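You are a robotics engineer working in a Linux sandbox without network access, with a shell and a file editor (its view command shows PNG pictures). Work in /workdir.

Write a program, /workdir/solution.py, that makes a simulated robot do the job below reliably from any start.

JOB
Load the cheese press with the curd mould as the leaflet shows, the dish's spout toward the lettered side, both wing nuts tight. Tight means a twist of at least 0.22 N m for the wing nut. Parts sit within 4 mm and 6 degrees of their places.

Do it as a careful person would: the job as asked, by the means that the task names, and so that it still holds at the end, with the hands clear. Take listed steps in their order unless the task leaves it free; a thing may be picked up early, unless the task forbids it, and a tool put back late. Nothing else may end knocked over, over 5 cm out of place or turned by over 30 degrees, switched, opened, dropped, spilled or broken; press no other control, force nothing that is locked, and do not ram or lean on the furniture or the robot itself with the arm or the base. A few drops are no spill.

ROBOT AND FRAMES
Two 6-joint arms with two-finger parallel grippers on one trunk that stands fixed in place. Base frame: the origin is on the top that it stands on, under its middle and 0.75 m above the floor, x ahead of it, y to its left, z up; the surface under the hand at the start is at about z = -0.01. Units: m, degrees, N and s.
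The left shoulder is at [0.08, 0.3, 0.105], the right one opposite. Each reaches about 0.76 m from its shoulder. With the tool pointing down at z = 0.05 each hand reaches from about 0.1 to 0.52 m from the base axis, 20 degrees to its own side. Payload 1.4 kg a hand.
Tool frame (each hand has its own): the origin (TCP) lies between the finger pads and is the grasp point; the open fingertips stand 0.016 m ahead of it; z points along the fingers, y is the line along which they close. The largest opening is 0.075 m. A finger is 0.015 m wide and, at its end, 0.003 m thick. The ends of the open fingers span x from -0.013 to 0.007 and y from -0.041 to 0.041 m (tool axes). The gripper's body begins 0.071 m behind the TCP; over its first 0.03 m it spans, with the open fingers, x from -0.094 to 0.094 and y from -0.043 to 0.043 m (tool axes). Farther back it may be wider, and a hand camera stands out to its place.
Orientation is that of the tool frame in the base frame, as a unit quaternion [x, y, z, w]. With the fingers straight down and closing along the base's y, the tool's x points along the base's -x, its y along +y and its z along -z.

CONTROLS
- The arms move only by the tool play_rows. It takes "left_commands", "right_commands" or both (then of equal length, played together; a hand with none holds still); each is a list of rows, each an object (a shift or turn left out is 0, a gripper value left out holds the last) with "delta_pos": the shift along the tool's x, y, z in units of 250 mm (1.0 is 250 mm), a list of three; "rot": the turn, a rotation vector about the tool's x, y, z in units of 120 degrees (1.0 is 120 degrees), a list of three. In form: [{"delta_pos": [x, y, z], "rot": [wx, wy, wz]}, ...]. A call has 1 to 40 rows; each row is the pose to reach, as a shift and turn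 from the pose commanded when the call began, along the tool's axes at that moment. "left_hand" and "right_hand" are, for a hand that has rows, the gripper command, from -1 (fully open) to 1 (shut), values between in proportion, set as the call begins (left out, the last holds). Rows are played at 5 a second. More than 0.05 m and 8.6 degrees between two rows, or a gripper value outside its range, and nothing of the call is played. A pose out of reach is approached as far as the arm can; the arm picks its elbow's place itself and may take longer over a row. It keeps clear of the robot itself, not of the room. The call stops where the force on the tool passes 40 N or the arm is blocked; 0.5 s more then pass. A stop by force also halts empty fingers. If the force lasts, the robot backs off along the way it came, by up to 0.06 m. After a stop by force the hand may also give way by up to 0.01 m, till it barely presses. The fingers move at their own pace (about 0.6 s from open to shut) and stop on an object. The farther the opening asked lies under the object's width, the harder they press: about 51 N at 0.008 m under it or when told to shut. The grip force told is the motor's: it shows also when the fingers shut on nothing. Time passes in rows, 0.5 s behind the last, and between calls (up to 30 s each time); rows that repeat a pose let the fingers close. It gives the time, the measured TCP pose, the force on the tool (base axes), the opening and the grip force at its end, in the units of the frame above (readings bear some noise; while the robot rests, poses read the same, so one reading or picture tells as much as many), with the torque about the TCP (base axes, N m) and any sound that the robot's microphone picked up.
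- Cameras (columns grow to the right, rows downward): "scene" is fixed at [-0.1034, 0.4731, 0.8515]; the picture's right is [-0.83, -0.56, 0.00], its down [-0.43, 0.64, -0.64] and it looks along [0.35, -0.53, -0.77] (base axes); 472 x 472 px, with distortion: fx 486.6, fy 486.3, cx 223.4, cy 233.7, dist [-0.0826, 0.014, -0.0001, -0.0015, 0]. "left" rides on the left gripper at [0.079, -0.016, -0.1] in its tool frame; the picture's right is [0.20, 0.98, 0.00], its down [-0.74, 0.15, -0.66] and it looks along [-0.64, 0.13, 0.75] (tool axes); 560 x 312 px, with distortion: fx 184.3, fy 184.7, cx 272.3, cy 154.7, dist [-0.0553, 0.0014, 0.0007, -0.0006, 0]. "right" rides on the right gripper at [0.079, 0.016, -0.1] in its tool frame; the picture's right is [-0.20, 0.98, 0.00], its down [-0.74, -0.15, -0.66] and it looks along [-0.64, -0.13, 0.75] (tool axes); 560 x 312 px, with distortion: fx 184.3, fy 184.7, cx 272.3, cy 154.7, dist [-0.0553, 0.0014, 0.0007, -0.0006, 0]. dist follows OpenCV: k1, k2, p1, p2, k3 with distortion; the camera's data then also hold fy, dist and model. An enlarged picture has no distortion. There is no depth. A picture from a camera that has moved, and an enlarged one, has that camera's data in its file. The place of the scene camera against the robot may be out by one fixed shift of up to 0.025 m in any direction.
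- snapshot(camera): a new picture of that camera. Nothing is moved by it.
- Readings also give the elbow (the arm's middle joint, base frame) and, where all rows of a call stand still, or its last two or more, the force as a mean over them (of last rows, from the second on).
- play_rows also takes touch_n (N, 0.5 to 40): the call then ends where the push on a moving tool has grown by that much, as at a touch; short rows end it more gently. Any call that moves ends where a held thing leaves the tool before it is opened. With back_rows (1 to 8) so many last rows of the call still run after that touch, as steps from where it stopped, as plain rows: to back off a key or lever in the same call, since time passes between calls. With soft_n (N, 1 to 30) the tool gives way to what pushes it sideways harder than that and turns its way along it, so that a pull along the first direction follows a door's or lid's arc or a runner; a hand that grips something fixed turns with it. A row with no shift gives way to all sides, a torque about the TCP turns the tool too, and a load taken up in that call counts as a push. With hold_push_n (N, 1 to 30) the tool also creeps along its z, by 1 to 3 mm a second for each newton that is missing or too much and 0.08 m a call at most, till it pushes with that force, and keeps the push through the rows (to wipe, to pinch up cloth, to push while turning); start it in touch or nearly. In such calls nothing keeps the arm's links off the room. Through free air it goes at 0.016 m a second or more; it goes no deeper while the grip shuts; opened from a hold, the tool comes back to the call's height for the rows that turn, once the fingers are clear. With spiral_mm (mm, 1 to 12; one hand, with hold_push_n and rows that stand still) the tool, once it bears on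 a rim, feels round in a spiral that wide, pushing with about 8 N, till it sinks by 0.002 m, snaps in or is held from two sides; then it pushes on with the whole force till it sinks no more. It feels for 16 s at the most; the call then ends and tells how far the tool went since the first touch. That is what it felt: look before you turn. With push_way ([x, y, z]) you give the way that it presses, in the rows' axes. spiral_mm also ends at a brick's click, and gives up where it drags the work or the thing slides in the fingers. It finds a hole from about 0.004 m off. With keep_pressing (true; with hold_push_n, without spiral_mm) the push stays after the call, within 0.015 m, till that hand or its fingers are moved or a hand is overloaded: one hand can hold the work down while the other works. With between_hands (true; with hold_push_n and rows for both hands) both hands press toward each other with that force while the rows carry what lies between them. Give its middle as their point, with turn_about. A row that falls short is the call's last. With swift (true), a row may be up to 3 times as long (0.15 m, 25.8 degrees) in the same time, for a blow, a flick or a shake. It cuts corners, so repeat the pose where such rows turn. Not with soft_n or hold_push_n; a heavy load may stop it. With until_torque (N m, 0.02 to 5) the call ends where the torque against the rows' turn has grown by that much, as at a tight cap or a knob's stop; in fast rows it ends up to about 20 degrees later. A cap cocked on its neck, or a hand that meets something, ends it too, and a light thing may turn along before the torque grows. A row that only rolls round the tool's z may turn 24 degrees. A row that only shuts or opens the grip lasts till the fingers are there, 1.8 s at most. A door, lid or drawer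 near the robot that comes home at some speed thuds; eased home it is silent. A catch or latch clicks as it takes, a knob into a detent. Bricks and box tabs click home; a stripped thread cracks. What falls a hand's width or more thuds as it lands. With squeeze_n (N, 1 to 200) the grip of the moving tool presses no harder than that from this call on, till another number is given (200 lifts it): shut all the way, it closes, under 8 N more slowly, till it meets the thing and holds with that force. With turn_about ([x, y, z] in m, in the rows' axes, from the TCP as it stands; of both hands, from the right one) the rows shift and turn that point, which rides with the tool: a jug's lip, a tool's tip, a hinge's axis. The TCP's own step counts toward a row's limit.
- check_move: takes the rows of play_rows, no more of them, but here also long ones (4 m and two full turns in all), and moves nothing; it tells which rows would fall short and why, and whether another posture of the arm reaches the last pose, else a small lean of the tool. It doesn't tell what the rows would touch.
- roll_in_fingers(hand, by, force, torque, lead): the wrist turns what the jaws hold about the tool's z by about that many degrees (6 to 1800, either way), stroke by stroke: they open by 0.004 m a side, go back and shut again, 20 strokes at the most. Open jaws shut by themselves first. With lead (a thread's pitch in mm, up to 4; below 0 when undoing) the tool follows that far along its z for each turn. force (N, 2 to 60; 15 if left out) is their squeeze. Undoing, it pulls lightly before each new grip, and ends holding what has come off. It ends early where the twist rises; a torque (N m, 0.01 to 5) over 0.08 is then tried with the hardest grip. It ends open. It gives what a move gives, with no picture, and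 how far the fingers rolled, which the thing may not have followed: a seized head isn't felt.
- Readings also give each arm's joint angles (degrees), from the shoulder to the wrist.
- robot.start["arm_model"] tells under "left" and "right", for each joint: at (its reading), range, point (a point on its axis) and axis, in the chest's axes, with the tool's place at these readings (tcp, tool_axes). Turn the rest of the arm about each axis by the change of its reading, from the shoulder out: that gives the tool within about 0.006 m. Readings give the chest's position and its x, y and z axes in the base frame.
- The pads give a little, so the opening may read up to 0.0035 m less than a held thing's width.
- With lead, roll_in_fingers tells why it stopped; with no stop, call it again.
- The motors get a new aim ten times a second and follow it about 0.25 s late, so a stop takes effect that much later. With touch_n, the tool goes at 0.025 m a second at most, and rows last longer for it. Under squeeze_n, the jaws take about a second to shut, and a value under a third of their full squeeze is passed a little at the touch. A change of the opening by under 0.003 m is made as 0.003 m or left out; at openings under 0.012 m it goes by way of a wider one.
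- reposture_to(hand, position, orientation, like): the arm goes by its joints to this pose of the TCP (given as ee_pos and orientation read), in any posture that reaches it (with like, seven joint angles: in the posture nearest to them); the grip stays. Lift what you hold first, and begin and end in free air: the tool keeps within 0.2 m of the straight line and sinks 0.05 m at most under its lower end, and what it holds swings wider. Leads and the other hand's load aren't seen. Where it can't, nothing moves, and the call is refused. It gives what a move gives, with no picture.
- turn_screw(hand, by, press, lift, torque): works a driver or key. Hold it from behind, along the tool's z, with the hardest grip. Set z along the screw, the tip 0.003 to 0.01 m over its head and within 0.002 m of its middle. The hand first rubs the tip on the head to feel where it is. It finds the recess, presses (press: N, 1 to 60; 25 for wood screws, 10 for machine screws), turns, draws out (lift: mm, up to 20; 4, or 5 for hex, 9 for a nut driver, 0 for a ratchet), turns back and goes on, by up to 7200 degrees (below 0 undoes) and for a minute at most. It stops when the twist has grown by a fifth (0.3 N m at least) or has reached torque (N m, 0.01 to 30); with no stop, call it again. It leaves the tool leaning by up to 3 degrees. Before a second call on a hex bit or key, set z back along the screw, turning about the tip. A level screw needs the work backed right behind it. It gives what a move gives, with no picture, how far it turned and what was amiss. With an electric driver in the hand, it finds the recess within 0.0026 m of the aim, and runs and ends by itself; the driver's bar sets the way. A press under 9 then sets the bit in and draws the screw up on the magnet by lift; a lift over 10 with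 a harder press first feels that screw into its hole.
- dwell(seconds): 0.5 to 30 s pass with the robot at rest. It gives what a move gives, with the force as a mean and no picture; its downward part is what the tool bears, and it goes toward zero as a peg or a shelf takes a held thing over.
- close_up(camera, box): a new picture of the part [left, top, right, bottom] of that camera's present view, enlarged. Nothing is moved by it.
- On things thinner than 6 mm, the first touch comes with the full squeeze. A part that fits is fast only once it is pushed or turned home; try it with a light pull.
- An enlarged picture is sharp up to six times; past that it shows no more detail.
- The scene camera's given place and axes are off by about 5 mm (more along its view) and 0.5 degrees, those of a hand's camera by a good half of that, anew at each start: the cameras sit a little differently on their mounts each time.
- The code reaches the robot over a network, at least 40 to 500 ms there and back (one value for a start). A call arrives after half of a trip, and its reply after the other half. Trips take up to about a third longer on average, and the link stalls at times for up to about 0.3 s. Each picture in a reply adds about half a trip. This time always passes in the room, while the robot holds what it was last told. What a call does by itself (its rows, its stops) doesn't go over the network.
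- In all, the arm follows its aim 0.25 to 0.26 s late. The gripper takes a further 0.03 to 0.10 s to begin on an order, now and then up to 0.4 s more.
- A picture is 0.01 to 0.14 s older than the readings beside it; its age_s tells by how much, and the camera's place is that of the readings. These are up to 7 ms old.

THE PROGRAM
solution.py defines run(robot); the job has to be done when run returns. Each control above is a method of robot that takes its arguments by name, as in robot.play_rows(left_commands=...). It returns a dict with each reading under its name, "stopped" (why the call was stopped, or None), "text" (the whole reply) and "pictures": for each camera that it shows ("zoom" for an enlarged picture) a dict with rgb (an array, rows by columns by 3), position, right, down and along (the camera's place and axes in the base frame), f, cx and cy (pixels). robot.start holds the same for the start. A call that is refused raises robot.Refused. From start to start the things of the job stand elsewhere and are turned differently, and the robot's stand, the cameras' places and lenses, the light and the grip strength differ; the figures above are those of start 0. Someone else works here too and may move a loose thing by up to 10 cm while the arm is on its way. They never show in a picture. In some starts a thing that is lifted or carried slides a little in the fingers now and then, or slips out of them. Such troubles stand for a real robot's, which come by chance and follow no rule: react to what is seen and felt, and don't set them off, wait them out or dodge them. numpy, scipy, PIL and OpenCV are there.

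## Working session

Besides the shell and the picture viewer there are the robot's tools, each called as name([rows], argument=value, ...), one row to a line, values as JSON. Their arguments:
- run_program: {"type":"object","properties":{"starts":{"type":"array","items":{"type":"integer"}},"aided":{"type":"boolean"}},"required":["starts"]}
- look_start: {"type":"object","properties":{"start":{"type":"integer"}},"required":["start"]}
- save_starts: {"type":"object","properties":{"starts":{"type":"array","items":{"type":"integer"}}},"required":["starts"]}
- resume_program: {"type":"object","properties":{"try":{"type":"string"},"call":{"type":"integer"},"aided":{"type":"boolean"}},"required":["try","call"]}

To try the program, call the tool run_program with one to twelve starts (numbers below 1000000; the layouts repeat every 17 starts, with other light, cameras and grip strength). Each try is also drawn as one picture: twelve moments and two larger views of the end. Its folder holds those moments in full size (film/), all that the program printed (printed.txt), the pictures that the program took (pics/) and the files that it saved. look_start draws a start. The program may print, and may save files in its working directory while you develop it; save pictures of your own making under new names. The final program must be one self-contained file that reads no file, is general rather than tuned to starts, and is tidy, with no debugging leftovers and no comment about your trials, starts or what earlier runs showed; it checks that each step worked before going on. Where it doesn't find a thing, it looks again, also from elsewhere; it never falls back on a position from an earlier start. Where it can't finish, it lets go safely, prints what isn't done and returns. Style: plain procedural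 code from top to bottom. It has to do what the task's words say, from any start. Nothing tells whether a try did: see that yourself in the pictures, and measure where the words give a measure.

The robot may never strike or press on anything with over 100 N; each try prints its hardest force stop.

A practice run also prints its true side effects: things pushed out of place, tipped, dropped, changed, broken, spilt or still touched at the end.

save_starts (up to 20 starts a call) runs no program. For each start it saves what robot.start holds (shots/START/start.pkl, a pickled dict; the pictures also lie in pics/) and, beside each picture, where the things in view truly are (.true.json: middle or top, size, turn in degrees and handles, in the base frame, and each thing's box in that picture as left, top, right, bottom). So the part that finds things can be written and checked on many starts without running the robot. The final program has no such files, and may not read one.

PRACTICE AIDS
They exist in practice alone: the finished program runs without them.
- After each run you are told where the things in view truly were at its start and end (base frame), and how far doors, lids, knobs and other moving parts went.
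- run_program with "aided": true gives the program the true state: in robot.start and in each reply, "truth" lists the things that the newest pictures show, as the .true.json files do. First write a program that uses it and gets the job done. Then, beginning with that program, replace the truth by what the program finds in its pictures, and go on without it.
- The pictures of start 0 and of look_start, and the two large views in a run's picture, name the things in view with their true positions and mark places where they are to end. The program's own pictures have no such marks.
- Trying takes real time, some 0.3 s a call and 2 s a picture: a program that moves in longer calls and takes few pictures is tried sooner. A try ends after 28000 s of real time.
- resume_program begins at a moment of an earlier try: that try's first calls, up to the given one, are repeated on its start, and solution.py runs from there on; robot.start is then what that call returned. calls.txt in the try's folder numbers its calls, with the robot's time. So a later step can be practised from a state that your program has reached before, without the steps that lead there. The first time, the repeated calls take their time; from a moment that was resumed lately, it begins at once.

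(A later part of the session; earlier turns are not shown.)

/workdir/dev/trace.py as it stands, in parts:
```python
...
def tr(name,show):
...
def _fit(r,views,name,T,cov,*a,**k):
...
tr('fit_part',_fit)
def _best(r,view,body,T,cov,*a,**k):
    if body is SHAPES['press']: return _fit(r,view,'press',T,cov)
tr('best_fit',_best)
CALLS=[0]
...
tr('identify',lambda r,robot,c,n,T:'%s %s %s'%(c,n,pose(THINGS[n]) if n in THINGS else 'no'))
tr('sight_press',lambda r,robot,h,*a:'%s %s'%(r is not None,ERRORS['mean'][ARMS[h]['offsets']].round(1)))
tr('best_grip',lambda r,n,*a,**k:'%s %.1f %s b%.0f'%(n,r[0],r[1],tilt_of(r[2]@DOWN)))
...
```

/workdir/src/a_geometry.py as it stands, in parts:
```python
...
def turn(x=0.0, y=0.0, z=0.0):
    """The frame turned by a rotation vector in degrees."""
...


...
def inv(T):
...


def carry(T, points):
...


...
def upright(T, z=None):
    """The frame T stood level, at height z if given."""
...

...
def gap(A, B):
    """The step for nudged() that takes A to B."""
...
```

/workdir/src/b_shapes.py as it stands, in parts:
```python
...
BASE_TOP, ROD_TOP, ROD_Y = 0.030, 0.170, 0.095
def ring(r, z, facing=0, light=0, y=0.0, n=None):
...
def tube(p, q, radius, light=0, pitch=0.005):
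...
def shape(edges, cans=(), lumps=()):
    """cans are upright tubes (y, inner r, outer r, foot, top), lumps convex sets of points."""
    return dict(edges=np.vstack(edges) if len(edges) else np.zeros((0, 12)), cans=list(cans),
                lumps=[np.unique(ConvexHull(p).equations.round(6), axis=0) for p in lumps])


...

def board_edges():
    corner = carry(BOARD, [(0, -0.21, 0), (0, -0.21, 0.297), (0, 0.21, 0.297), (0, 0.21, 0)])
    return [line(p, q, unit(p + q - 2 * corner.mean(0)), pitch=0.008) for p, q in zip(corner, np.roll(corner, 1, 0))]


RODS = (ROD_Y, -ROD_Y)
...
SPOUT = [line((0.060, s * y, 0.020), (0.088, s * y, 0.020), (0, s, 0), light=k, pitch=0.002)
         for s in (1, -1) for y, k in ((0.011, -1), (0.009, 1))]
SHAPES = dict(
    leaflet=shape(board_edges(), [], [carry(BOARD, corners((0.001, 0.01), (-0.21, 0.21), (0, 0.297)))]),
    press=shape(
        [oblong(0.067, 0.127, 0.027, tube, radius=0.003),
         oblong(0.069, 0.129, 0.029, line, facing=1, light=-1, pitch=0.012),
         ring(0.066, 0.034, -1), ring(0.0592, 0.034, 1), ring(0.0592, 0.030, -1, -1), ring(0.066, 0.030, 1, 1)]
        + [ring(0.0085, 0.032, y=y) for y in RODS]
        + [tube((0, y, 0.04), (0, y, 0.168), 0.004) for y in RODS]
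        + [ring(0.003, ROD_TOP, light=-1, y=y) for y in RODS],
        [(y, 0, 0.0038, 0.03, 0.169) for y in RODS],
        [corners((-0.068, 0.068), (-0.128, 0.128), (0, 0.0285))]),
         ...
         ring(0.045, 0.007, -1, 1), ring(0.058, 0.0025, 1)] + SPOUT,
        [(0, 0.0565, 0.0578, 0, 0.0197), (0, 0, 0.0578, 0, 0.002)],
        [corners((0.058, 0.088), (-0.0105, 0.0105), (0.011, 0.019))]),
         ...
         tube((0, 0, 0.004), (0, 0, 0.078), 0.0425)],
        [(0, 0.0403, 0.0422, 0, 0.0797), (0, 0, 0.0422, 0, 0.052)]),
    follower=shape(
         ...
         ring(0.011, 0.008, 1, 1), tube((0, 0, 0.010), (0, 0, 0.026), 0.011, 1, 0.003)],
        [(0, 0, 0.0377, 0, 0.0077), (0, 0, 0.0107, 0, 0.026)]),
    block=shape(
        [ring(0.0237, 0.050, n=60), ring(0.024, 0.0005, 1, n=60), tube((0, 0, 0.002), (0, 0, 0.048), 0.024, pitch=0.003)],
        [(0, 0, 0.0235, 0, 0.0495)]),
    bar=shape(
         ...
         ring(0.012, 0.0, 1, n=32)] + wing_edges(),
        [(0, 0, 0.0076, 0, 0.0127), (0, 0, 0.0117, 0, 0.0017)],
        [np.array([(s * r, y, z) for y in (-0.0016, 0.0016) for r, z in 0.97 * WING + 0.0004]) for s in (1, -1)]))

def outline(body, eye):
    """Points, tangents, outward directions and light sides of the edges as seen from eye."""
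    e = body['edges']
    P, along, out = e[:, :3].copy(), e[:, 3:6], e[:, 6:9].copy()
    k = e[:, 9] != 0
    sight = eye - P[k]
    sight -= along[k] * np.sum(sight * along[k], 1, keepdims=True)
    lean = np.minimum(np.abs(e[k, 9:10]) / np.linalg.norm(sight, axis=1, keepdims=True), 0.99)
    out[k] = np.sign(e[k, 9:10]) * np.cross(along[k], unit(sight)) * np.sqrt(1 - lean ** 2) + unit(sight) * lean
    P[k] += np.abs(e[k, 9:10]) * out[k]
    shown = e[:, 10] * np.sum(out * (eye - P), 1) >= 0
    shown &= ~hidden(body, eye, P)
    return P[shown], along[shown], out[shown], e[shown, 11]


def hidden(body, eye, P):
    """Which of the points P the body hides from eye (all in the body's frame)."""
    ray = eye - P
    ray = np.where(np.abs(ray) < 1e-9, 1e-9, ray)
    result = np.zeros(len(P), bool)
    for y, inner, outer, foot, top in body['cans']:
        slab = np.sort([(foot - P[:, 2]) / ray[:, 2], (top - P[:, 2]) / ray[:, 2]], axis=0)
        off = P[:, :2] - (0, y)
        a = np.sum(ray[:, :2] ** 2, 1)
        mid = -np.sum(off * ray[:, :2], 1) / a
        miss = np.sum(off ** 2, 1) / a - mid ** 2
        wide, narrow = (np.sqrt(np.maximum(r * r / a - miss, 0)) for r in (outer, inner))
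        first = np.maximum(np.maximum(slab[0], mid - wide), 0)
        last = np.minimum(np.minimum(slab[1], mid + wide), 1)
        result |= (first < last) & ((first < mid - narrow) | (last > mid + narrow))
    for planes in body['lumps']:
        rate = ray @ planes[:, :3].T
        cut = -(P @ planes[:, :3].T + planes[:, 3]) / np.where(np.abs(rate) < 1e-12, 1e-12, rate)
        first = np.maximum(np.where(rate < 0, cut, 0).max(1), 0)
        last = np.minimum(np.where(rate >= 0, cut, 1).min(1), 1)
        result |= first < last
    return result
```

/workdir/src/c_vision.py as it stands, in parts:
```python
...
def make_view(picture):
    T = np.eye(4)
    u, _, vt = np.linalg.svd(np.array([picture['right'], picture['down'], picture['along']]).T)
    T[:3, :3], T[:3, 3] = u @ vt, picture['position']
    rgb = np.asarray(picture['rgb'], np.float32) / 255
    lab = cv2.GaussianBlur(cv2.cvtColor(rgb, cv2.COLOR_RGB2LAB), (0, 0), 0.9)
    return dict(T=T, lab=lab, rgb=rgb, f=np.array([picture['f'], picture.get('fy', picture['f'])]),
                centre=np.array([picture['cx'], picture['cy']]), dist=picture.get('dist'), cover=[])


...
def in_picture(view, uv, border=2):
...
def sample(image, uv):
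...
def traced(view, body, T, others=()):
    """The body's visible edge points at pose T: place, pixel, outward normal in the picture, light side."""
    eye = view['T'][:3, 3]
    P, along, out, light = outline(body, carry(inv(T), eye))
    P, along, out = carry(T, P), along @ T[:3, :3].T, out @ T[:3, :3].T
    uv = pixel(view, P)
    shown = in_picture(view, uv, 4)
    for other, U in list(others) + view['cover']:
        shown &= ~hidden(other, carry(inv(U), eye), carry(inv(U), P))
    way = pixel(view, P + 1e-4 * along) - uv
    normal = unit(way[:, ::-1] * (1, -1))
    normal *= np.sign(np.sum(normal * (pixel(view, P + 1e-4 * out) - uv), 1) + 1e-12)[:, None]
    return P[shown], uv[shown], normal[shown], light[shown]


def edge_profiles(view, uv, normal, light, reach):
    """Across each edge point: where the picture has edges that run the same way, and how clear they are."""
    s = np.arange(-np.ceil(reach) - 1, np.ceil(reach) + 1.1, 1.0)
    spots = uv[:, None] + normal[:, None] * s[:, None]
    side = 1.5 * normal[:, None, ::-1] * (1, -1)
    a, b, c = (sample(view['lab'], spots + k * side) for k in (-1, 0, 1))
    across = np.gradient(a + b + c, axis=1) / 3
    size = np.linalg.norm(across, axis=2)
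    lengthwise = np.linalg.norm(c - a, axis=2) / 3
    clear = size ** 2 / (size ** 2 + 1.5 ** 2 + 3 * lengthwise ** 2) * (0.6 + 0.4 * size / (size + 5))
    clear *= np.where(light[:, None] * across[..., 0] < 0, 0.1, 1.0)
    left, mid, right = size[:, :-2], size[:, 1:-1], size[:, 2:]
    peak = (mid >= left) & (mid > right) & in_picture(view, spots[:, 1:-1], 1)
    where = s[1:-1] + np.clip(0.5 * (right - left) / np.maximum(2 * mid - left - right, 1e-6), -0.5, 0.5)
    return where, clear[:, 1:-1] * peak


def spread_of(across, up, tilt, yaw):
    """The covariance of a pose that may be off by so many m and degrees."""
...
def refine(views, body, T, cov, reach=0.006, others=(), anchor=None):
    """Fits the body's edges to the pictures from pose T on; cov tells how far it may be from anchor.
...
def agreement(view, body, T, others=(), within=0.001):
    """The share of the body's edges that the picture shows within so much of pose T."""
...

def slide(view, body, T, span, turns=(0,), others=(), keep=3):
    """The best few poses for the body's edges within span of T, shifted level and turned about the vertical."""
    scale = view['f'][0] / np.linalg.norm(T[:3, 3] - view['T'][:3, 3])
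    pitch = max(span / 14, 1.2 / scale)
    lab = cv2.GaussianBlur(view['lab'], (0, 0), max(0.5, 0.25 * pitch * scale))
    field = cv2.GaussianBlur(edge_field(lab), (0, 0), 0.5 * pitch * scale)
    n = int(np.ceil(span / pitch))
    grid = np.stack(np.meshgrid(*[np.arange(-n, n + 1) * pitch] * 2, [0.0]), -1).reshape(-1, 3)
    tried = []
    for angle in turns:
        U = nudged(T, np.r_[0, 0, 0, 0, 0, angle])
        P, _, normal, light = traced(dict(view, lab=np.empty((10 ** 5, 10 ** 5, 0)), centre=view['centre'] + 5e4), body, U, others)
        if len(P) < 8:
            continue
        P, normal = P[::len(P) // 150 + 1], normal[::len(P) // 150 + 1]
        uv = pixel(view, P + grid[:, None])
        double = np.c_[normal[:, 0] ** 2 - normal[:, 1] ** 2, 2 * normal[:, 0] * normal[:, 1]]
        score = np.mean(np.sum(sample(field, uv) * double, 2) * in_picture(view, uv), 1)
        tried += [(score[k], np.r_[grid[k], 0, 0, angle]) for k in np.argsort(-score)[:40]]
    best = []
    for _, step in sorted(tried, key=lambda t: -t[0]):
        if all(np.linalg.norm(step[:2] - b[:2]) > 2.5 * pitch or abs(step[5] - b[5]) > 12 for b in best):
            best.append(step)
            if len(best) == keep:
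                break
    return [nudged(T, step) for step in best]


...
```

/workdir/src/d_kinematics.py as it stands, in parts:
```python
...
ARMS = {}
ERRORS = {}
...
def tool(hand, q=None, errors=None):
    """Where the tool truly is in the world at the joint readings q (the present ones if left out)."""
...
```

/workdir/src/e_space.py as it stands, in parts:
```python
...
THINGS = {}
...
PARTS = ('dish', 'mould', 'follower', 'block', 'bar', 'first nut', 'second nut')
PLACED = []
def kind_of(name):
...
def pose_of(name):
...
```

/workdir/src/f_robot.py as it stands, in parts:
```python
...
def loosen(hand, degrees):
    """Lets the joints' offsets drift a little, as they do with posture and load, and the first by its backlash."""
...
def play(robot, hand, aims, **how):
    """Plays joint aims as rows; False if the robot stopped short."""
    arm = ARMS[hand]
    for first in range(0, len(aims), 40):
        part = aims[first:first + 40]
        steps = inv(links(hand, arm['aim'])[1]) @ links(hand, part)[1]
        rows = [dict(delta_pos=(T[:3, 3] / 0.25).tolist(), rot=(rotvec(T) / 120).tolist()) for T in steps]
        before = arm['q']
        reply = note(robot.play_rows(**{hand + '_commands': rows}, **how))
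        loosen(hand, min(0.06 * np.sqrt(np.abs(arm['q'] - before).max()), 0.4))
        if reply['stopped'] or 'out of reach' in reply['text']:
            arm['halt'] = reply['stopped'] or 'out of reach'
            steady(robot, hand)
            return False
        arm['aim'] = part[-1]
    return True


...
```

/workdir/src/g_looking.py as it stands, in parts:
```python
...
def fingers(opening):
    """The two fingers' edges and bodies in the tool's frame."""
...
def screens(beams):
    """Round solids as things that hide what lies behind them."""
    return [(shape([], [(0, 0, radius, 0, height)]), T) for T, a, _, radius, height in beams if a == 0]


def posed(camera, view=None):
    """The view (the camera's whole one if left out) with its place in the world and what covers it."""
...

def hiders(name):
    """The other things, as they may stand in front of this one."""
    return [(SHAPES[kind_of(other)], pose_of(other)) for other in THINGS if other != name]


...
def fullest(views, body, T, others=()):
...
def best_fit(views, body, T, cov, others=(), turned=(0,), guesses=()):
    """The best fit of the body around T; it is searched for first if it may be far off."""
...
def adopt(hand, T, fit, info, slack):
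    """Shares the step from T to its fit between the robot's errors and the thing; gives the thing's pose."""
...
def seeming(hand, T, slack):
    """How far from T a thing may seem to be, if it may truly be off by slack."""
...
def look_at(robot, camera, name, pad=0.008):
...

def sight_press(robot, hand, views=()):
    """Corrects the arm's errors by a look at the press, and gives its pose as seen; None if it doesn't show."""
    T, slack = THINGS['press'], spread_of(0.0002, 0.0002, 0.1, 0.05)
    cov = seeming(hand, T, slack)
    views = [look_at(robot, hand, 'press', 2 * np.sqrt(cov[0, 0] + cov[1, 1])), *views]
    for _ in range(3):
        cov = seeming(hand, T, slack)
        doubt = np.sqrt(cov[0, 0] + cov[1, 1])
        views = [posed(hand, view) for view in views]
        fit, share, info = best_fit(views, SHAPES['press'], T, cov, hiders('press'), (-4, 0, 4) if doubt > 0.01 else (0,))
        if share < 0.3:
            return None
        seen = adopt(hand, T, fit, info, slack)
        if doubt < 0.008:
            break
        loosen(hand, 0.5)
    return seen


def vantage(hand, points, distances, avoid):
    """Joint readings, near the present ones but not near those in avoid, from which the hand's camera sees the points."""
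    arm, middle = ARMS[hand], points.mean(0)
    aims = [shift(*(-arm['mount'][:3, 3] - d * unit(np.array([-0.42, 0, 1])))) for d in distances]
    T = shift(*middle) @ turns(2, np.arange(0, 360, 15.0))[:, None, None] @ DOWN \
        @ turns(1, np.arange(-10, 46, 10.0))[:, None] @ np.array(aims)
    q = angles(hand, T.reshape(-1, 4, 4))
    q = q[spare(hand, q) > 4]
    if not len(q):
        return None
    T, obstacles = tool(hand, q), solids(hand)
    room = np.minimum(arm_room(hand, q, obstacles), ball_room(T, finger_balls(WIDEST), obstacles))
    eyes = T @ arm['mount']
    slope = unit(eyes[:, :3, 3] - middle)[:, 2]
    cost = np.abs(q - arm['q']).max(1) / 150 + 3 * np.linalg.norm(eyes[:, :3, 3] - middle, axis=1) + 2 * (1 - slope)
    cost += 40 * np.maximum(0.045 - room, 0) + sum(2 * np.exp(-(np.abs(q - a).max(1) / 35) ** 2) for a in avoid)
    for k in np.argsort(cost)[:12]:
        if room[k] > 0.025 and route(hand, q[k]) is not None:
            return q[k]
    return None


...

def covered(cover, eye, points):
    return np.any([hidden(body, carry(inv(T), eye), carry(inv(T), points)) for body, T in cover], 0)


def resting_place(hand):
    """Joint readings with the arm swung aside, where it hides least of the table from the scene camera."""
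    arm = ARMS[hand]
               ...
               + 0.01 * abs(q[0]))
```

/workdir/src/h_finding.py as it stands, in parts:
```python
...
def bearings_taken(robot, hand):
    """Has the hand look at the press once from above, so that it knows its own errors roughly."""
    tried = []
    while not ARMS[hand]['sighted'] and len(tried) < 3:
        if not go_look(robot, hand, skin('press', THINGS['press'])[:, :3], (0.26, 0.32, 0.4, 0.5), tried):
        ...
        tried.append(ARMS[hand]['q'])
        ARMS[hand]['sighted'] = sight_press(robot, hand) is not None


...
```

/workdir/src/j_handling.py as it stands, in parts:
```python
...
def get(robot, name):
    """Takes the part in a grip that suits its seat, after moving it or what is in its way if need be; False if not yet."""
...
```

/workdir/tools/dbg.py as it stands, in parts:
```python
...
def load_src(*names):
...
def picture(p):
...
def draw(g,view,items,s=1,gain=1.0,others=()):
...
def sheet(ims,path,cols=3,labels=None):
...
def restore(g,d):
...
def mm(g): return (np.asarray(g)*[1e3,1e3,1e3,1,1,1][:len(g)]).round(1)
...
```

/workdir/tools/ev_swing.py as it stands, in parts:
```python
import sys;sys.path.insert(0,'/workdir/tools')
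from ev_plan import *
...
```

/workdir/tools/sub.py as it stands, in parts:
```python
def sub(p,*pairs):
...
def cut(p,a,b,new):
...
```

```bash
cd /workdir && cp -r src /tmp/src_023 && cat > /tmp/p.py <<'E'
import sys;sys.path.insert(0,'/workdir/tools')
from sub import *
sub('src/b_shapes.py',
('cans are upright tubes (y, inner r,','cans are upright tubes (x, y, inner r,'),
("""        + [tube((0, y, 0.04), (0, y, 0.168), 0.004) for y in RODS]
        + [ring(0.003, ROD_TOP, light=-1, y=y) for y in RODS],
        [(y, 0, 0.0038, 0.03, 0.169) for y in RODS],""",
"""        + [tube((0, y, 0.04), (0, y, 0.15), 0.004) for y in RODS] + [rod_end(y) for y in RODS],
        [(0, y, 0, 0.0038, 0.03, 0.1688) for y in RODS],"""),
('def board_edges():','''def rod_end(y):
    return np.vstack([tube((0, y, 0.15), (0, y, 0.168), 0.004, pitch=0.002), ring(0.003, ROD_TOP, light=-1, y=y, n=24),
                      ring(0.004, ROD_TOP - 0.001, -1, y=y, n=24)])


def board_edges():'''),
('[(0, 0.0565, 0.0578, 0, 0.0197), (0, 0, 0.0578, 0, 0.002)]','[(0, 0, 0.0565, 0.0578, 0, 0.0197), (0, 0, 0, 0.0578, 0, 0.002)]'),
('[(0, 0.0403, 0.0422, 0, 0.0797), (0, 0, 0.0422, 0, 0.052)]','[(0, 0, 0.0403, 0.0422, 0, 0.0797), (0, 0, 0, 0.0422, 0, 0.052)]'),
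('[(0, 0, 0.0377, 0, 0.0077), (0, 0, 0.0107, 0, 0.026)]','[(0, 0, 0, 0.0377, 0, 0.0077), (0, 0, 0, 0.0107, 0, 0.026)]'),
('[(0, 0, 0.0235, 0, 0.0495)]','[(0, 0, 0, 0.0235, 0, 0.0495)]'),
('[(0, 0, 0.0076, 0, 0.0127), (0, 0, 0.0117, 0, 0.0017)]','[(0, 0, 0, 0.0076, 0, 0.0127), (0, 0, 0, 0.0117, 0, 0.0017)]'),
("for y, inner, outer, foot, top in body['cans']","for x, y, inner, outer, foot, top in body['cans']"),
("off = P[:, :2] - (0, y)","off = P[:, :2] - (x, y)"),
('def outline(body, eye):','''def joined(bodies):
    """Upright bodies, each at its pose, as one."""
    whole = shape([])
    for body, T in bodies:
        e, R = body['edges'], T[:3, :3].T
        whole['edges'] = np.vstack([whole['edges'], np.c_[carry(T, e[:, :3]), e[:, 3:6] @ R, e[:, 6:9] @ R, e[:, 9:]]])
        whole['cans'] += [(*carry(T, (x, y, 0))[:2], inner, outer, foot + T[2, 3], top + T[2, 3])
                          for x, y, inner, outer, foot, top in body['cans']]
        whole['lumps'] += [planes @ inv(T) for planes in body['lumps']]
    return whole


def outline(body, eye):'''))
sub('src/c_vision.py',
("dist=picture.get('dist'), cover=[])","dist=picture.get('dist'), cover=[], open=np.ones((1, 1), np.float32))"),
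("    shown = in_picture(view, uv, 4)\n","    shown = in_picture(view, uv, 4)\n    if len(P):\n        shown &= sample(view['open'], uv[None])[0] > 0.5\n"),
("    clear *= np.where(light[:, None] * across[..., 0] < 0, 0.1, 1.0)\n","    clear *= np.where(light[:, None] * across[..., 0] < 0, 0.1, 1.0) * sample(view['open'], spots)\n"),
("    tried = []\n    for angle in turns:","    boundless = dict(view, lab=np.empty((10 ** 5, 10 ** 5, 0)), centre=view['centre'] + 5e4, open=np.ones((1, 1), np.float32))\n    tried = []\n    for angle in turned:"),
("def slide(view, body, T, span, turns=(0,)","def slide(view, body, T, span, turned=(0,)"),
("traced(dict(view, lab=np.empty((10 ** 5, 10 ** 5, 0)), centre=view['centre'] + 5e4), body, U, others)","traced(boundless, body, U, others)"),
("* double, 2) * in_picture(view, uv), 1)","* double, 2) * in_picture(view, uv) * sample(view['open'], uv), 1)"))
sub('src/g_looking.py',
('[(0, 0, radius, 0, height)]','[(0, 0, 0, radius, 0, height)]'),
('''def hiders(name):
    """The other things, as they may stand in front of this one."""
    return [(SHAPES[kind_of(other)], pose_of(other)) for other in THINGS if other != name]
''','''def hiders(*names):
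    """The other things, as they may stand in front of these."""
    return [(SHAPES[kind_of(other)], pose_of(other)) for other in THINGS if other not in names]


def covered(cover, eye, points):
    return np.any([hidden(body, carry(inv(T), eye), carry(inv(T), points)) for body, T in cover], 0)


def past_hand(hand, view):
    """A hand camera's enlarged view with the fingers and what they hold blanked out, so that their edges don't mislead."""
    view, load = posed(hand, view), ARMS[hand]['load']
    cover = view['cover'] + [(SHAPES[kind_of(name)], pose_of(name)) for name in [load] if name]
    h, w = view['lab'].shape[:2]
    cells = (np.dstack(np.meshgrid(np.arange(1.5, w, 4), np.arange(1.5, h, 4))) - view['centre']) / view['f']
    far = carry(view['T'], np.insert(cells.reshape(-1, 2), 2, 1, axis=1))
    blank = covered(cover, view['T'][:3, 3], far).reshape(cells.shape[:2]).astype(np.float32)
    return dict(view, open=cv2.resize(1 - cv2.dilate(blank, None), (w, h)))
'''),
('''def covered(cover, eye, points):
    return np.any([hidden(body, carry(inv(T), eye), carry(inv(T), points)) for body, T in cover], 0)


def resting_place''','def resting_place'))
cut('src/g_looking.py','def sight_press','def vantage','''def fit_press(views, cov):
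    """Fits the press with the round parts in it, and then its own edges alone, which are known more exactly."""
    T, names = THINGS['press'], ['press'] + PLACED[:4]
    loaded, others = joined([(SHAPES[name], inv(T) @ upright(THINGS[name])) for name in names]), hiders(*names)
    ends = [dict(loaded, edges=rod_end(y)) for y in RODS]
    guesses = [seed for end in ends for seed in slide(fullest(views[::-1], end, T, others), end, T, 0.01, others=others, keep=1)]
    turned = (-4, 0, 4) if cov[0, 0] + cov[1, 1] > 0.01 ** 2 else (0,)
    fit, share, info = best_fit(views, loaded, T, cov, others, turned, guesses)
    play = spread_of(0.0007, 0.0007, 0.2, 0.2)
    bare = dict(loaded, edges=SHAPES['press']['edges'])
    fit, _, more = refine(views, bare, fit, np.linalg.inv(np.linalg.inv(cov) + info) + play, 0.0015, others)
    return fit, share, more + info @ np.linalg.inv(np.eye(6) + play @ info)


def sight_press(robot, hand, views=()):
    """Corrects the arm's errors by a look at the press; False if it doesn't show."""
    T, slack = THINGS['press'], spread_of(0.0002, 0.0002, 0.1, 0.05)
    cov = seeming(hand, T, slack)
    views = [look_at(robot, hand, 'press', 2 * np.sqrt(cov[0, 0] + cov[1, 1])), *views]
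    for _ in range(3):
        cov = seeming(hand, T, slack)
        fit, share, info = fit_press([past_hand(hand, view) for view in views], cov)
        if share < 0.3:
            return False
        adopt(hand, T, fit, info, slack)
        if np.linalg.norm(gap(T, fit)[:3]) < 0.006:
            break
        loosen(hand, 0.5)
    return True


''')
sub('src/h_finding.py',("sight_press(robot, hand) is not None","sight_press(robot, hand)"))
sub('src/f_robot.py',("        loosen(hand, min(0.06 * np.sqrt(np.abs(arm['q'] - before).max()), 0.4))\n",
"        moved = np.abs(arm['q'] - before)\n        loosen(hand, min(0.06 * np.sqrt(moved.max()), 0.4) + min(0.012 * moved[:3].max(), 0.5))\n"))
sub('dev/trace.py',("""def _best(r,view,body,T,cov,*a,**k):
    if body is SHAPES['press']: return _fit(r,view,'press',T,cov)
tr('best_fit',_best)""","tr('fit_press',lambda r,views,cov:_fit(r,views,'press',THINGS['press'],cov))"),("r is not None,ERRORS","r,ERRORS"))
E
python3 /tmp/p.py && cat tools/sub.py && cat > /tmp/t.py <<'E'
import sys;sys.path.insert(0,'/workdir/tools')
from dbg import *
import time
g=load_src();globals().update({k:v for k,v in g.items() if k not in('mm',)})
ims=[]
for run,ns in (('023_start2',[82,79,80,81]),('023_start2',[78,77]),('023_start12',[127,124,125,126]),('023_start8',[89,86,87,88])):
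    V=views('/workdir/runs/'+run,set(ns));d=V[ns[0]];restore(g,d);PLACED[:]=PARTS[:4];h=d['tag']
    loosen(h,.5)
    vs=[past_hand(h,dict(V[n]['view'],open=None)) for n in ns];T=THINGS['press']
    t0=time.process_time();fit,share,info=fit_press(vs,seeming(h,T,spread_of(0.0002, 0.0002, 0.1, 0.05)))
    print(run,share,mm(gap(T,fit)),time.process_time()-t0)
    L=joined([(SHAPES[n],inv(T)@upright(THINGS[n])) for n in ['press']+PLACED])
    v=vs[2] if len(vs)>2 and run[-2:]=='t2' else vs[0]
    ims.append(draw(g,v,[(L,fit)],others=hiders('press',*PLACED)))
sheet(ims,'/tmp/a.png',2)
E
python3 /tmp/t.py
```

```text
def sub(p,*pairs):
    p='/workdir/'+p;s=open(p).read()
    for a,b in pairs:
        assert s.count(a)>=1,(p,a)
        s=s.replace(a,b)
    open(p,'w').write(s)
def cut(p,a,b,new):
    p='/workdir/'+p;s=open(p).read();i=s.index(a);j=s.index(b,i+1) if b else len(s)
    open(p,'w').write(s[:i]+new+s[j:])
023_start2 0.38598169933046855 [-1.4  5.9 -5.1  0.7  0.7 -0.1] 1.280948179
023_start2 0.4205098215415697 [-1.8  5.5 -7.7  1.1  0.8  0.4] 0.7048179140000002
023_start12 0.5558649918979455 [ 1.5  2.4  2.1  0.2 -0.9  0.3] 0.6185718020000004
023_start8 0.4996169987709713 [-3.4  2.5 -1.6  0.1  0.   0.7] 1.2644857179999995
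```

View /tmp/a.png

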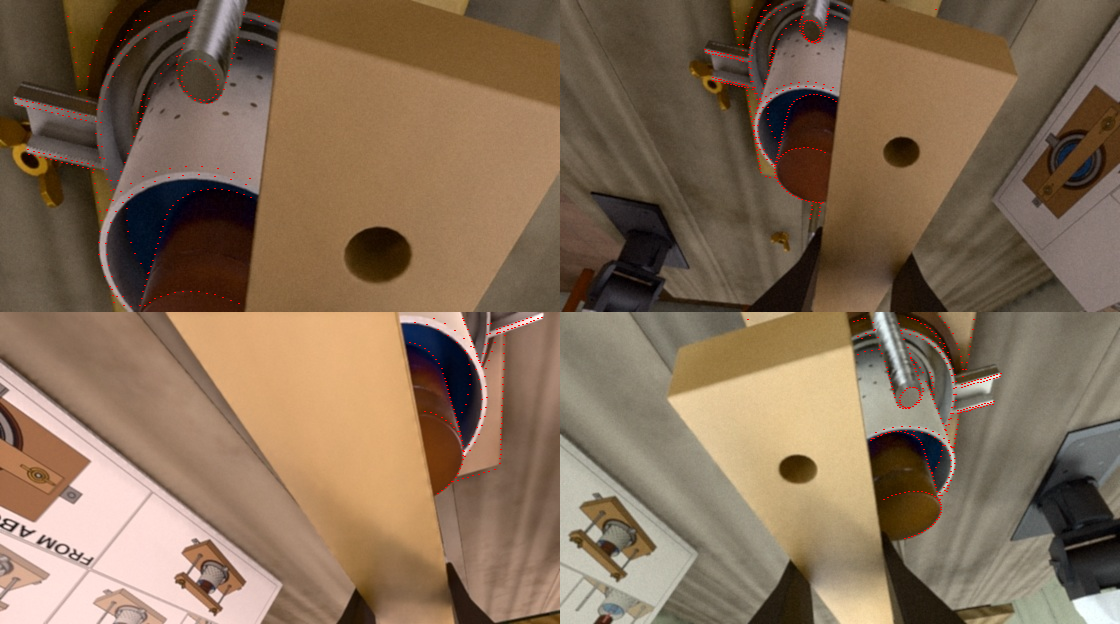

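```bash
cd /workdir && cat > /tmp/t.py <<'E'
import sys;sys.path.insert(0,'/workdir/tools')
from dbg import *
import time
g=load_src();globals().update({k:v for k,v in g.items() if k not in('mm',)})
ims=[]
for run,ns in (('023_start2',[82,79,80,81]),('023_start8',[89,86,87,88])):
  V=views('/workdir/runs/'+run,set(ns));d=V[ns[0]]
  for lo in (.5,1,2):
    restore(g,d);PLACED[:]=PARTS[:4];h=d['tag'];ERRORS['cov']=ERRORS['cov'].copy()
    loosen(h,lo);T=THINGS['press']
    if lo==.5: print([(n,mm((inv(T)@THINGS[n])[:3,3])) for n in PLACED])
    sl=spread_of(0.0002, 0.0002, 0.1, 0.05);T0=tool(h)
    for it in range(3):
        vs=[past_hand(h,dict(V[n]['view'],open=None)) for n in ns]
        fit,share,info=fit_press(vs,seeming(h,T,sl));adopt(h,T,fit,info,sl);loosen(h,lo)
        F=T0@inv(tool(h))@T
        print(run,lo,'%.2f'%share,mm(gap(T,F)),[mm(carry(F,(0,y,.17))-carry(T,(0,y,.17))) for y in RODS])
  vs=[past_hand(h,dict(V[n]['view'],open=None)) for n in ns]
  for n in PLACED:
      f,s,_=refine(vs,SHAPES[n],THINGS[n],spread_of(.002,.002,.3,1),.004,hiders(n));print(n,'%.2f'%s,mm(gap(THINGS[n],f)))
E
python3 /tmp/t.py
```

```text
[('dish', array([-0.9, -0.6, 29.4])), ('mould', array([-0.5,  0.2, 31.6])), ('follower', array([ 0.5,  0.6, 85.4])), ('block', array([-0.1,  0.7, 94. ]))]
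023_start2 0.5 0.39 [-1.4  5.9 -5.1  0.8  0.7 -0.1] [array([ 0.7,  3.7, -3.7]), array([ 0.5,  3.7, -6.5])]
023_start2 0.5 0.39 [-1.5  5.8 -5.2  0.7  0.8 -0.1] [array([ 0.9,  3.7, -3.9]), array([ 0.6,  3.6, -6.6])]
023_start2 0.5 0.39 [-1.5  5.8 -5.3  0.7  0.8 -0.1] [array([ 0.9,  3.7, -3.9]), array([ 0.7,  3.7, -6.6])]
023_start2 1 0.38 [-1.5  5.9 -5.2  0.7  0.7 -0.1] [array([ 0.8,  3.7, -3.9]), array([ 0.6,  3.7, -6.6])]
023_start2 1 0.38 [-1.5  5.8 -5.3  0.7  0.8 -0.1] [array([ 0.9,  3.7, -3.9]), array([ 0.7,  3.6, -6.6])]
023_start2 1 0.39 [-1.5  5.8 -5.3  0.7  0.8 -0.1] [array([ 0.9,  3.7, -3.9]), array([ 0.7,  3.6, -6.6])]
023_start2 2 0.38 [-1.5  5.9 -5.2  0.7  0.8 -0.1] [array([ 0.9,  3.7, -3.9]), array([ 0.6,  3.7, -6.6])]
023_start2 2 0.38 [-1.5  5.8 -5.3  0.7  0.8 -0.1] [array([ 0.9,  3.6, -4. ]), array([ 0.7,  3.6, -6.7])]
023_start2 2 0.38 [-1.5  5.8 -5.3  0.7  0.8 -0.1] [array([ 0.9,  3.7, -3.9]), array([ 0.7,  3.6, -6.6])]
dish 0.48 [-0.5 -0.7 -2.3  0.1 -0.2 -0.1]
mould 0.67 [ 0.1 -1.7 -0.8  0.  -0.1 -0. ]
follower 0.26 [ 0.2 -0.4  0.3 -0.   0.   0. ]
block 0.37 [-0.  -0.3 -1.   0.1 -0.1 -0. ]
[('dish', array([ 0.6, -0.6, 29.5])), ('mould', array([ 1.7,  1.8, 31.6])), ('follower', array([ 0.9,  0.1, 85.1])), ('block', array([-0.4,  0. , 93.1]))]
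023_start8 0.5 0.50 [-3.4  2.5 -1.6  0.   0.1  0.7] [array([-4.3,  2.4, -1.6]), array([-2. ,  2.4, -1.7])]
023_start8 0.5 0.50 [-3.5  2.6 -1.7  0.   0.1  0.7] [array([-4.5,  2.5, -1.7]), array([-2.1,  2.5, -1.8])]
023_start8 0.5 0.50 [-3.5  2.6 -1.7  0.   0.   0.7] [array([-4.5,  2.5, -1.7]), array([-2.2,  2.5, -1.8])]
023_start8 1 0.50 [-3.5  2.5 -1.7  0.   0.1  0.7] [array([-4.4,  2.5, -1.6]), array([-2.1,  2.4, -1.7])]
023_start8 1 0.50 [-3.5  2.6 -1.7  0.   0.   0.7] [array([-4.5,  2.5, -1.6]), array([-2.2,  2.4, -1.8])]
023_start8 1 0.50 [-3.5  2.6 -1.7  0.1  0.   0.7] [array([-4.5,  2.5, -1.6]), array([-2.2,  2.4, -1.8])]
023_start8 2 0.50 [-3.5  2.6 -1.7  0.   0.   0.7] [array([-4.5,  2.4, -1.6]), array([-2.2,  2.4, -1.8])]
023_start8 2 0.50 [-3.5  2.6 -1.7  0.1  0.   0.7] [array([-4.5,  2.4, -1.6]), array([-2.2,  2.4, -1.8])]
023_start8 2 0.50 [-3.5  2.6 -1.7  0.1  0.   0.7] [array([-4.5,  2.4, -1.6]), array([-2.2,  2.4, -1.8])]
dish 0.56 [ 0.1 -0.  -1.8 -0.1 -0.2 -0.2]
mould 0.68 [ 0.1 -1.   0.1 -0.2 -0.2  0. ]
follower 0.43 [-0.7 -0.2  0.  -0.  -0.   0. ]
block 0.49 [ 0.5 -2.   1.8 -0.3  0.1  0. ]
```

```bash
cd /workdir && cat > /tmp/t.py <<'E'
import sys;sys.path.insert(0,'/workdir/tools')
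from dbg import *
g=load_src();globals().update({k:v for k,v in g.items() if k not in('mm',)})
B=dict(SHAPES['dish'],edges=np.vstack(SPOUT))
for s in (0,2,4,5,7,8,9,10,11,12,14,16):
    V=views('/workdir/runs/023_start%d'%s,set(range(50)));out=[]
    for d in V[:50]:
        for f in d['fits']:
            if f[0]=='dish' and f[4]>.3 and len(out)<13:
                restore(g,d);v=dict(d['view'],T=f[5],open=np.ones((1,1),np.float32))
                v['cover']=[] if d['tag']=='scene' else [(fingers(ARMS[d['tag']]['opening'])[1],f[5]@inv(ARMS[d['tag']]['mount']))]
                o=hiders('dish');n=len(traced(v,B,f[3],o)[0])
                out.append('%s%d:%d/%d'%(d['tag'][0],n,100*agreement(v,B,f[3],o),100*max(agreement(v,B,f[3]@turn(z=a),o) for a in np.arange(25,335,3.))))
    print(s,' '.join(out))
E
python3 /tmp/t.py
```

```text
0 s52:56/11 l36:55/8 l49:52/10 l50:51/18 l50:44/11 l50:44/11 l50:44/6 l48:52/7 l19:49/2 l49:38/2 l26:51/3 l52:43/2 l29:48/3
2 s52:71/2 l52:47/4 l52:43/4 l52:44/7 l52:42/10 l52:41/8 l52:43/9 l52:48/7 l26:30/2 l52:24/3 l23:37/3 l52:25/2 l27:38/3
4 s52:67/10 r28:53/8 r38:58/9 r48:61/5 r45:43/11 r45:41/8 r45:42/12 r41:48/8 r9:42/2 r47:38/2 r26:48/5 r52:42/6 r26:48/4
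5 s52:59/10 l49:48/4 l48:49/3 l49:48/3 l48:34/9 l48:38/6 l48:40/6 l48:47/7 l39:48/2 l52:46/2 l41:49/2 l52:48/2 l45:48/7
7 s52:59/11 l7:39/12 l0:0/11 l0:0/17 l0:0/8 l0:0/7 l0:0/7 l0:0/9 r12:45/2 r52:48/2 r22:54/5 r52:49/5 r25:52/4
8 s52:61/5 l52:58/3 l52:65/3 l52:65/10 l52:49/19 l52:51/14 l52:51/13 l52:51/9 l0:0/3 l0:0/3 l0:0/3 l0:0/2 l0:0/4
9 s52:68/9 l28:43/3 l40:46/4 l40:47/12 l40:45/9 l40:45/9 l40:47/6 l40:47/6 l40:50/6 l8:39/7 l42:52/7 l11:44/5 l45:53/4
10 s52:65/2 l52:48/5 l52:51/7 l52:39/15 l52:45/13 l52:44/11 l52:46/17 l52:44/16 l52:44/13 l52:45/15 l52:48/11 l52:48/3 l52:49/2
11 s50:70/9 l47:47/7 l50:43/7 l49:37/7 l48:47/7 l48:48/7 l48:49/7 l48:50/8 l48:52/7 l6:35/3 l49:52/3 l10:47/5 l51:53/6
12 s52:73/16 l44:52/13 l51:45/15 l52:46/17 l52:54/7 l52:55/7 l52:55/8 l52:54/9 l52:55/8
14 s52:71/3 l36:59/4 l0:0/8 l52:1/39 l52:1/24 l52:1/15 l52:2/28 l52:1/27 l52:1/25 l52:1/32 l52:0/10 l52:1/16 l52:0/17
16 s52:63/5 l40:49/14 l52:63/13 l52:17/20 l52:60/21 l52:55/17 l52:58/24 l52:57/20 l52:51/14 l20:21/1 l20:24/2 l25:33/6 l25:35/6
```

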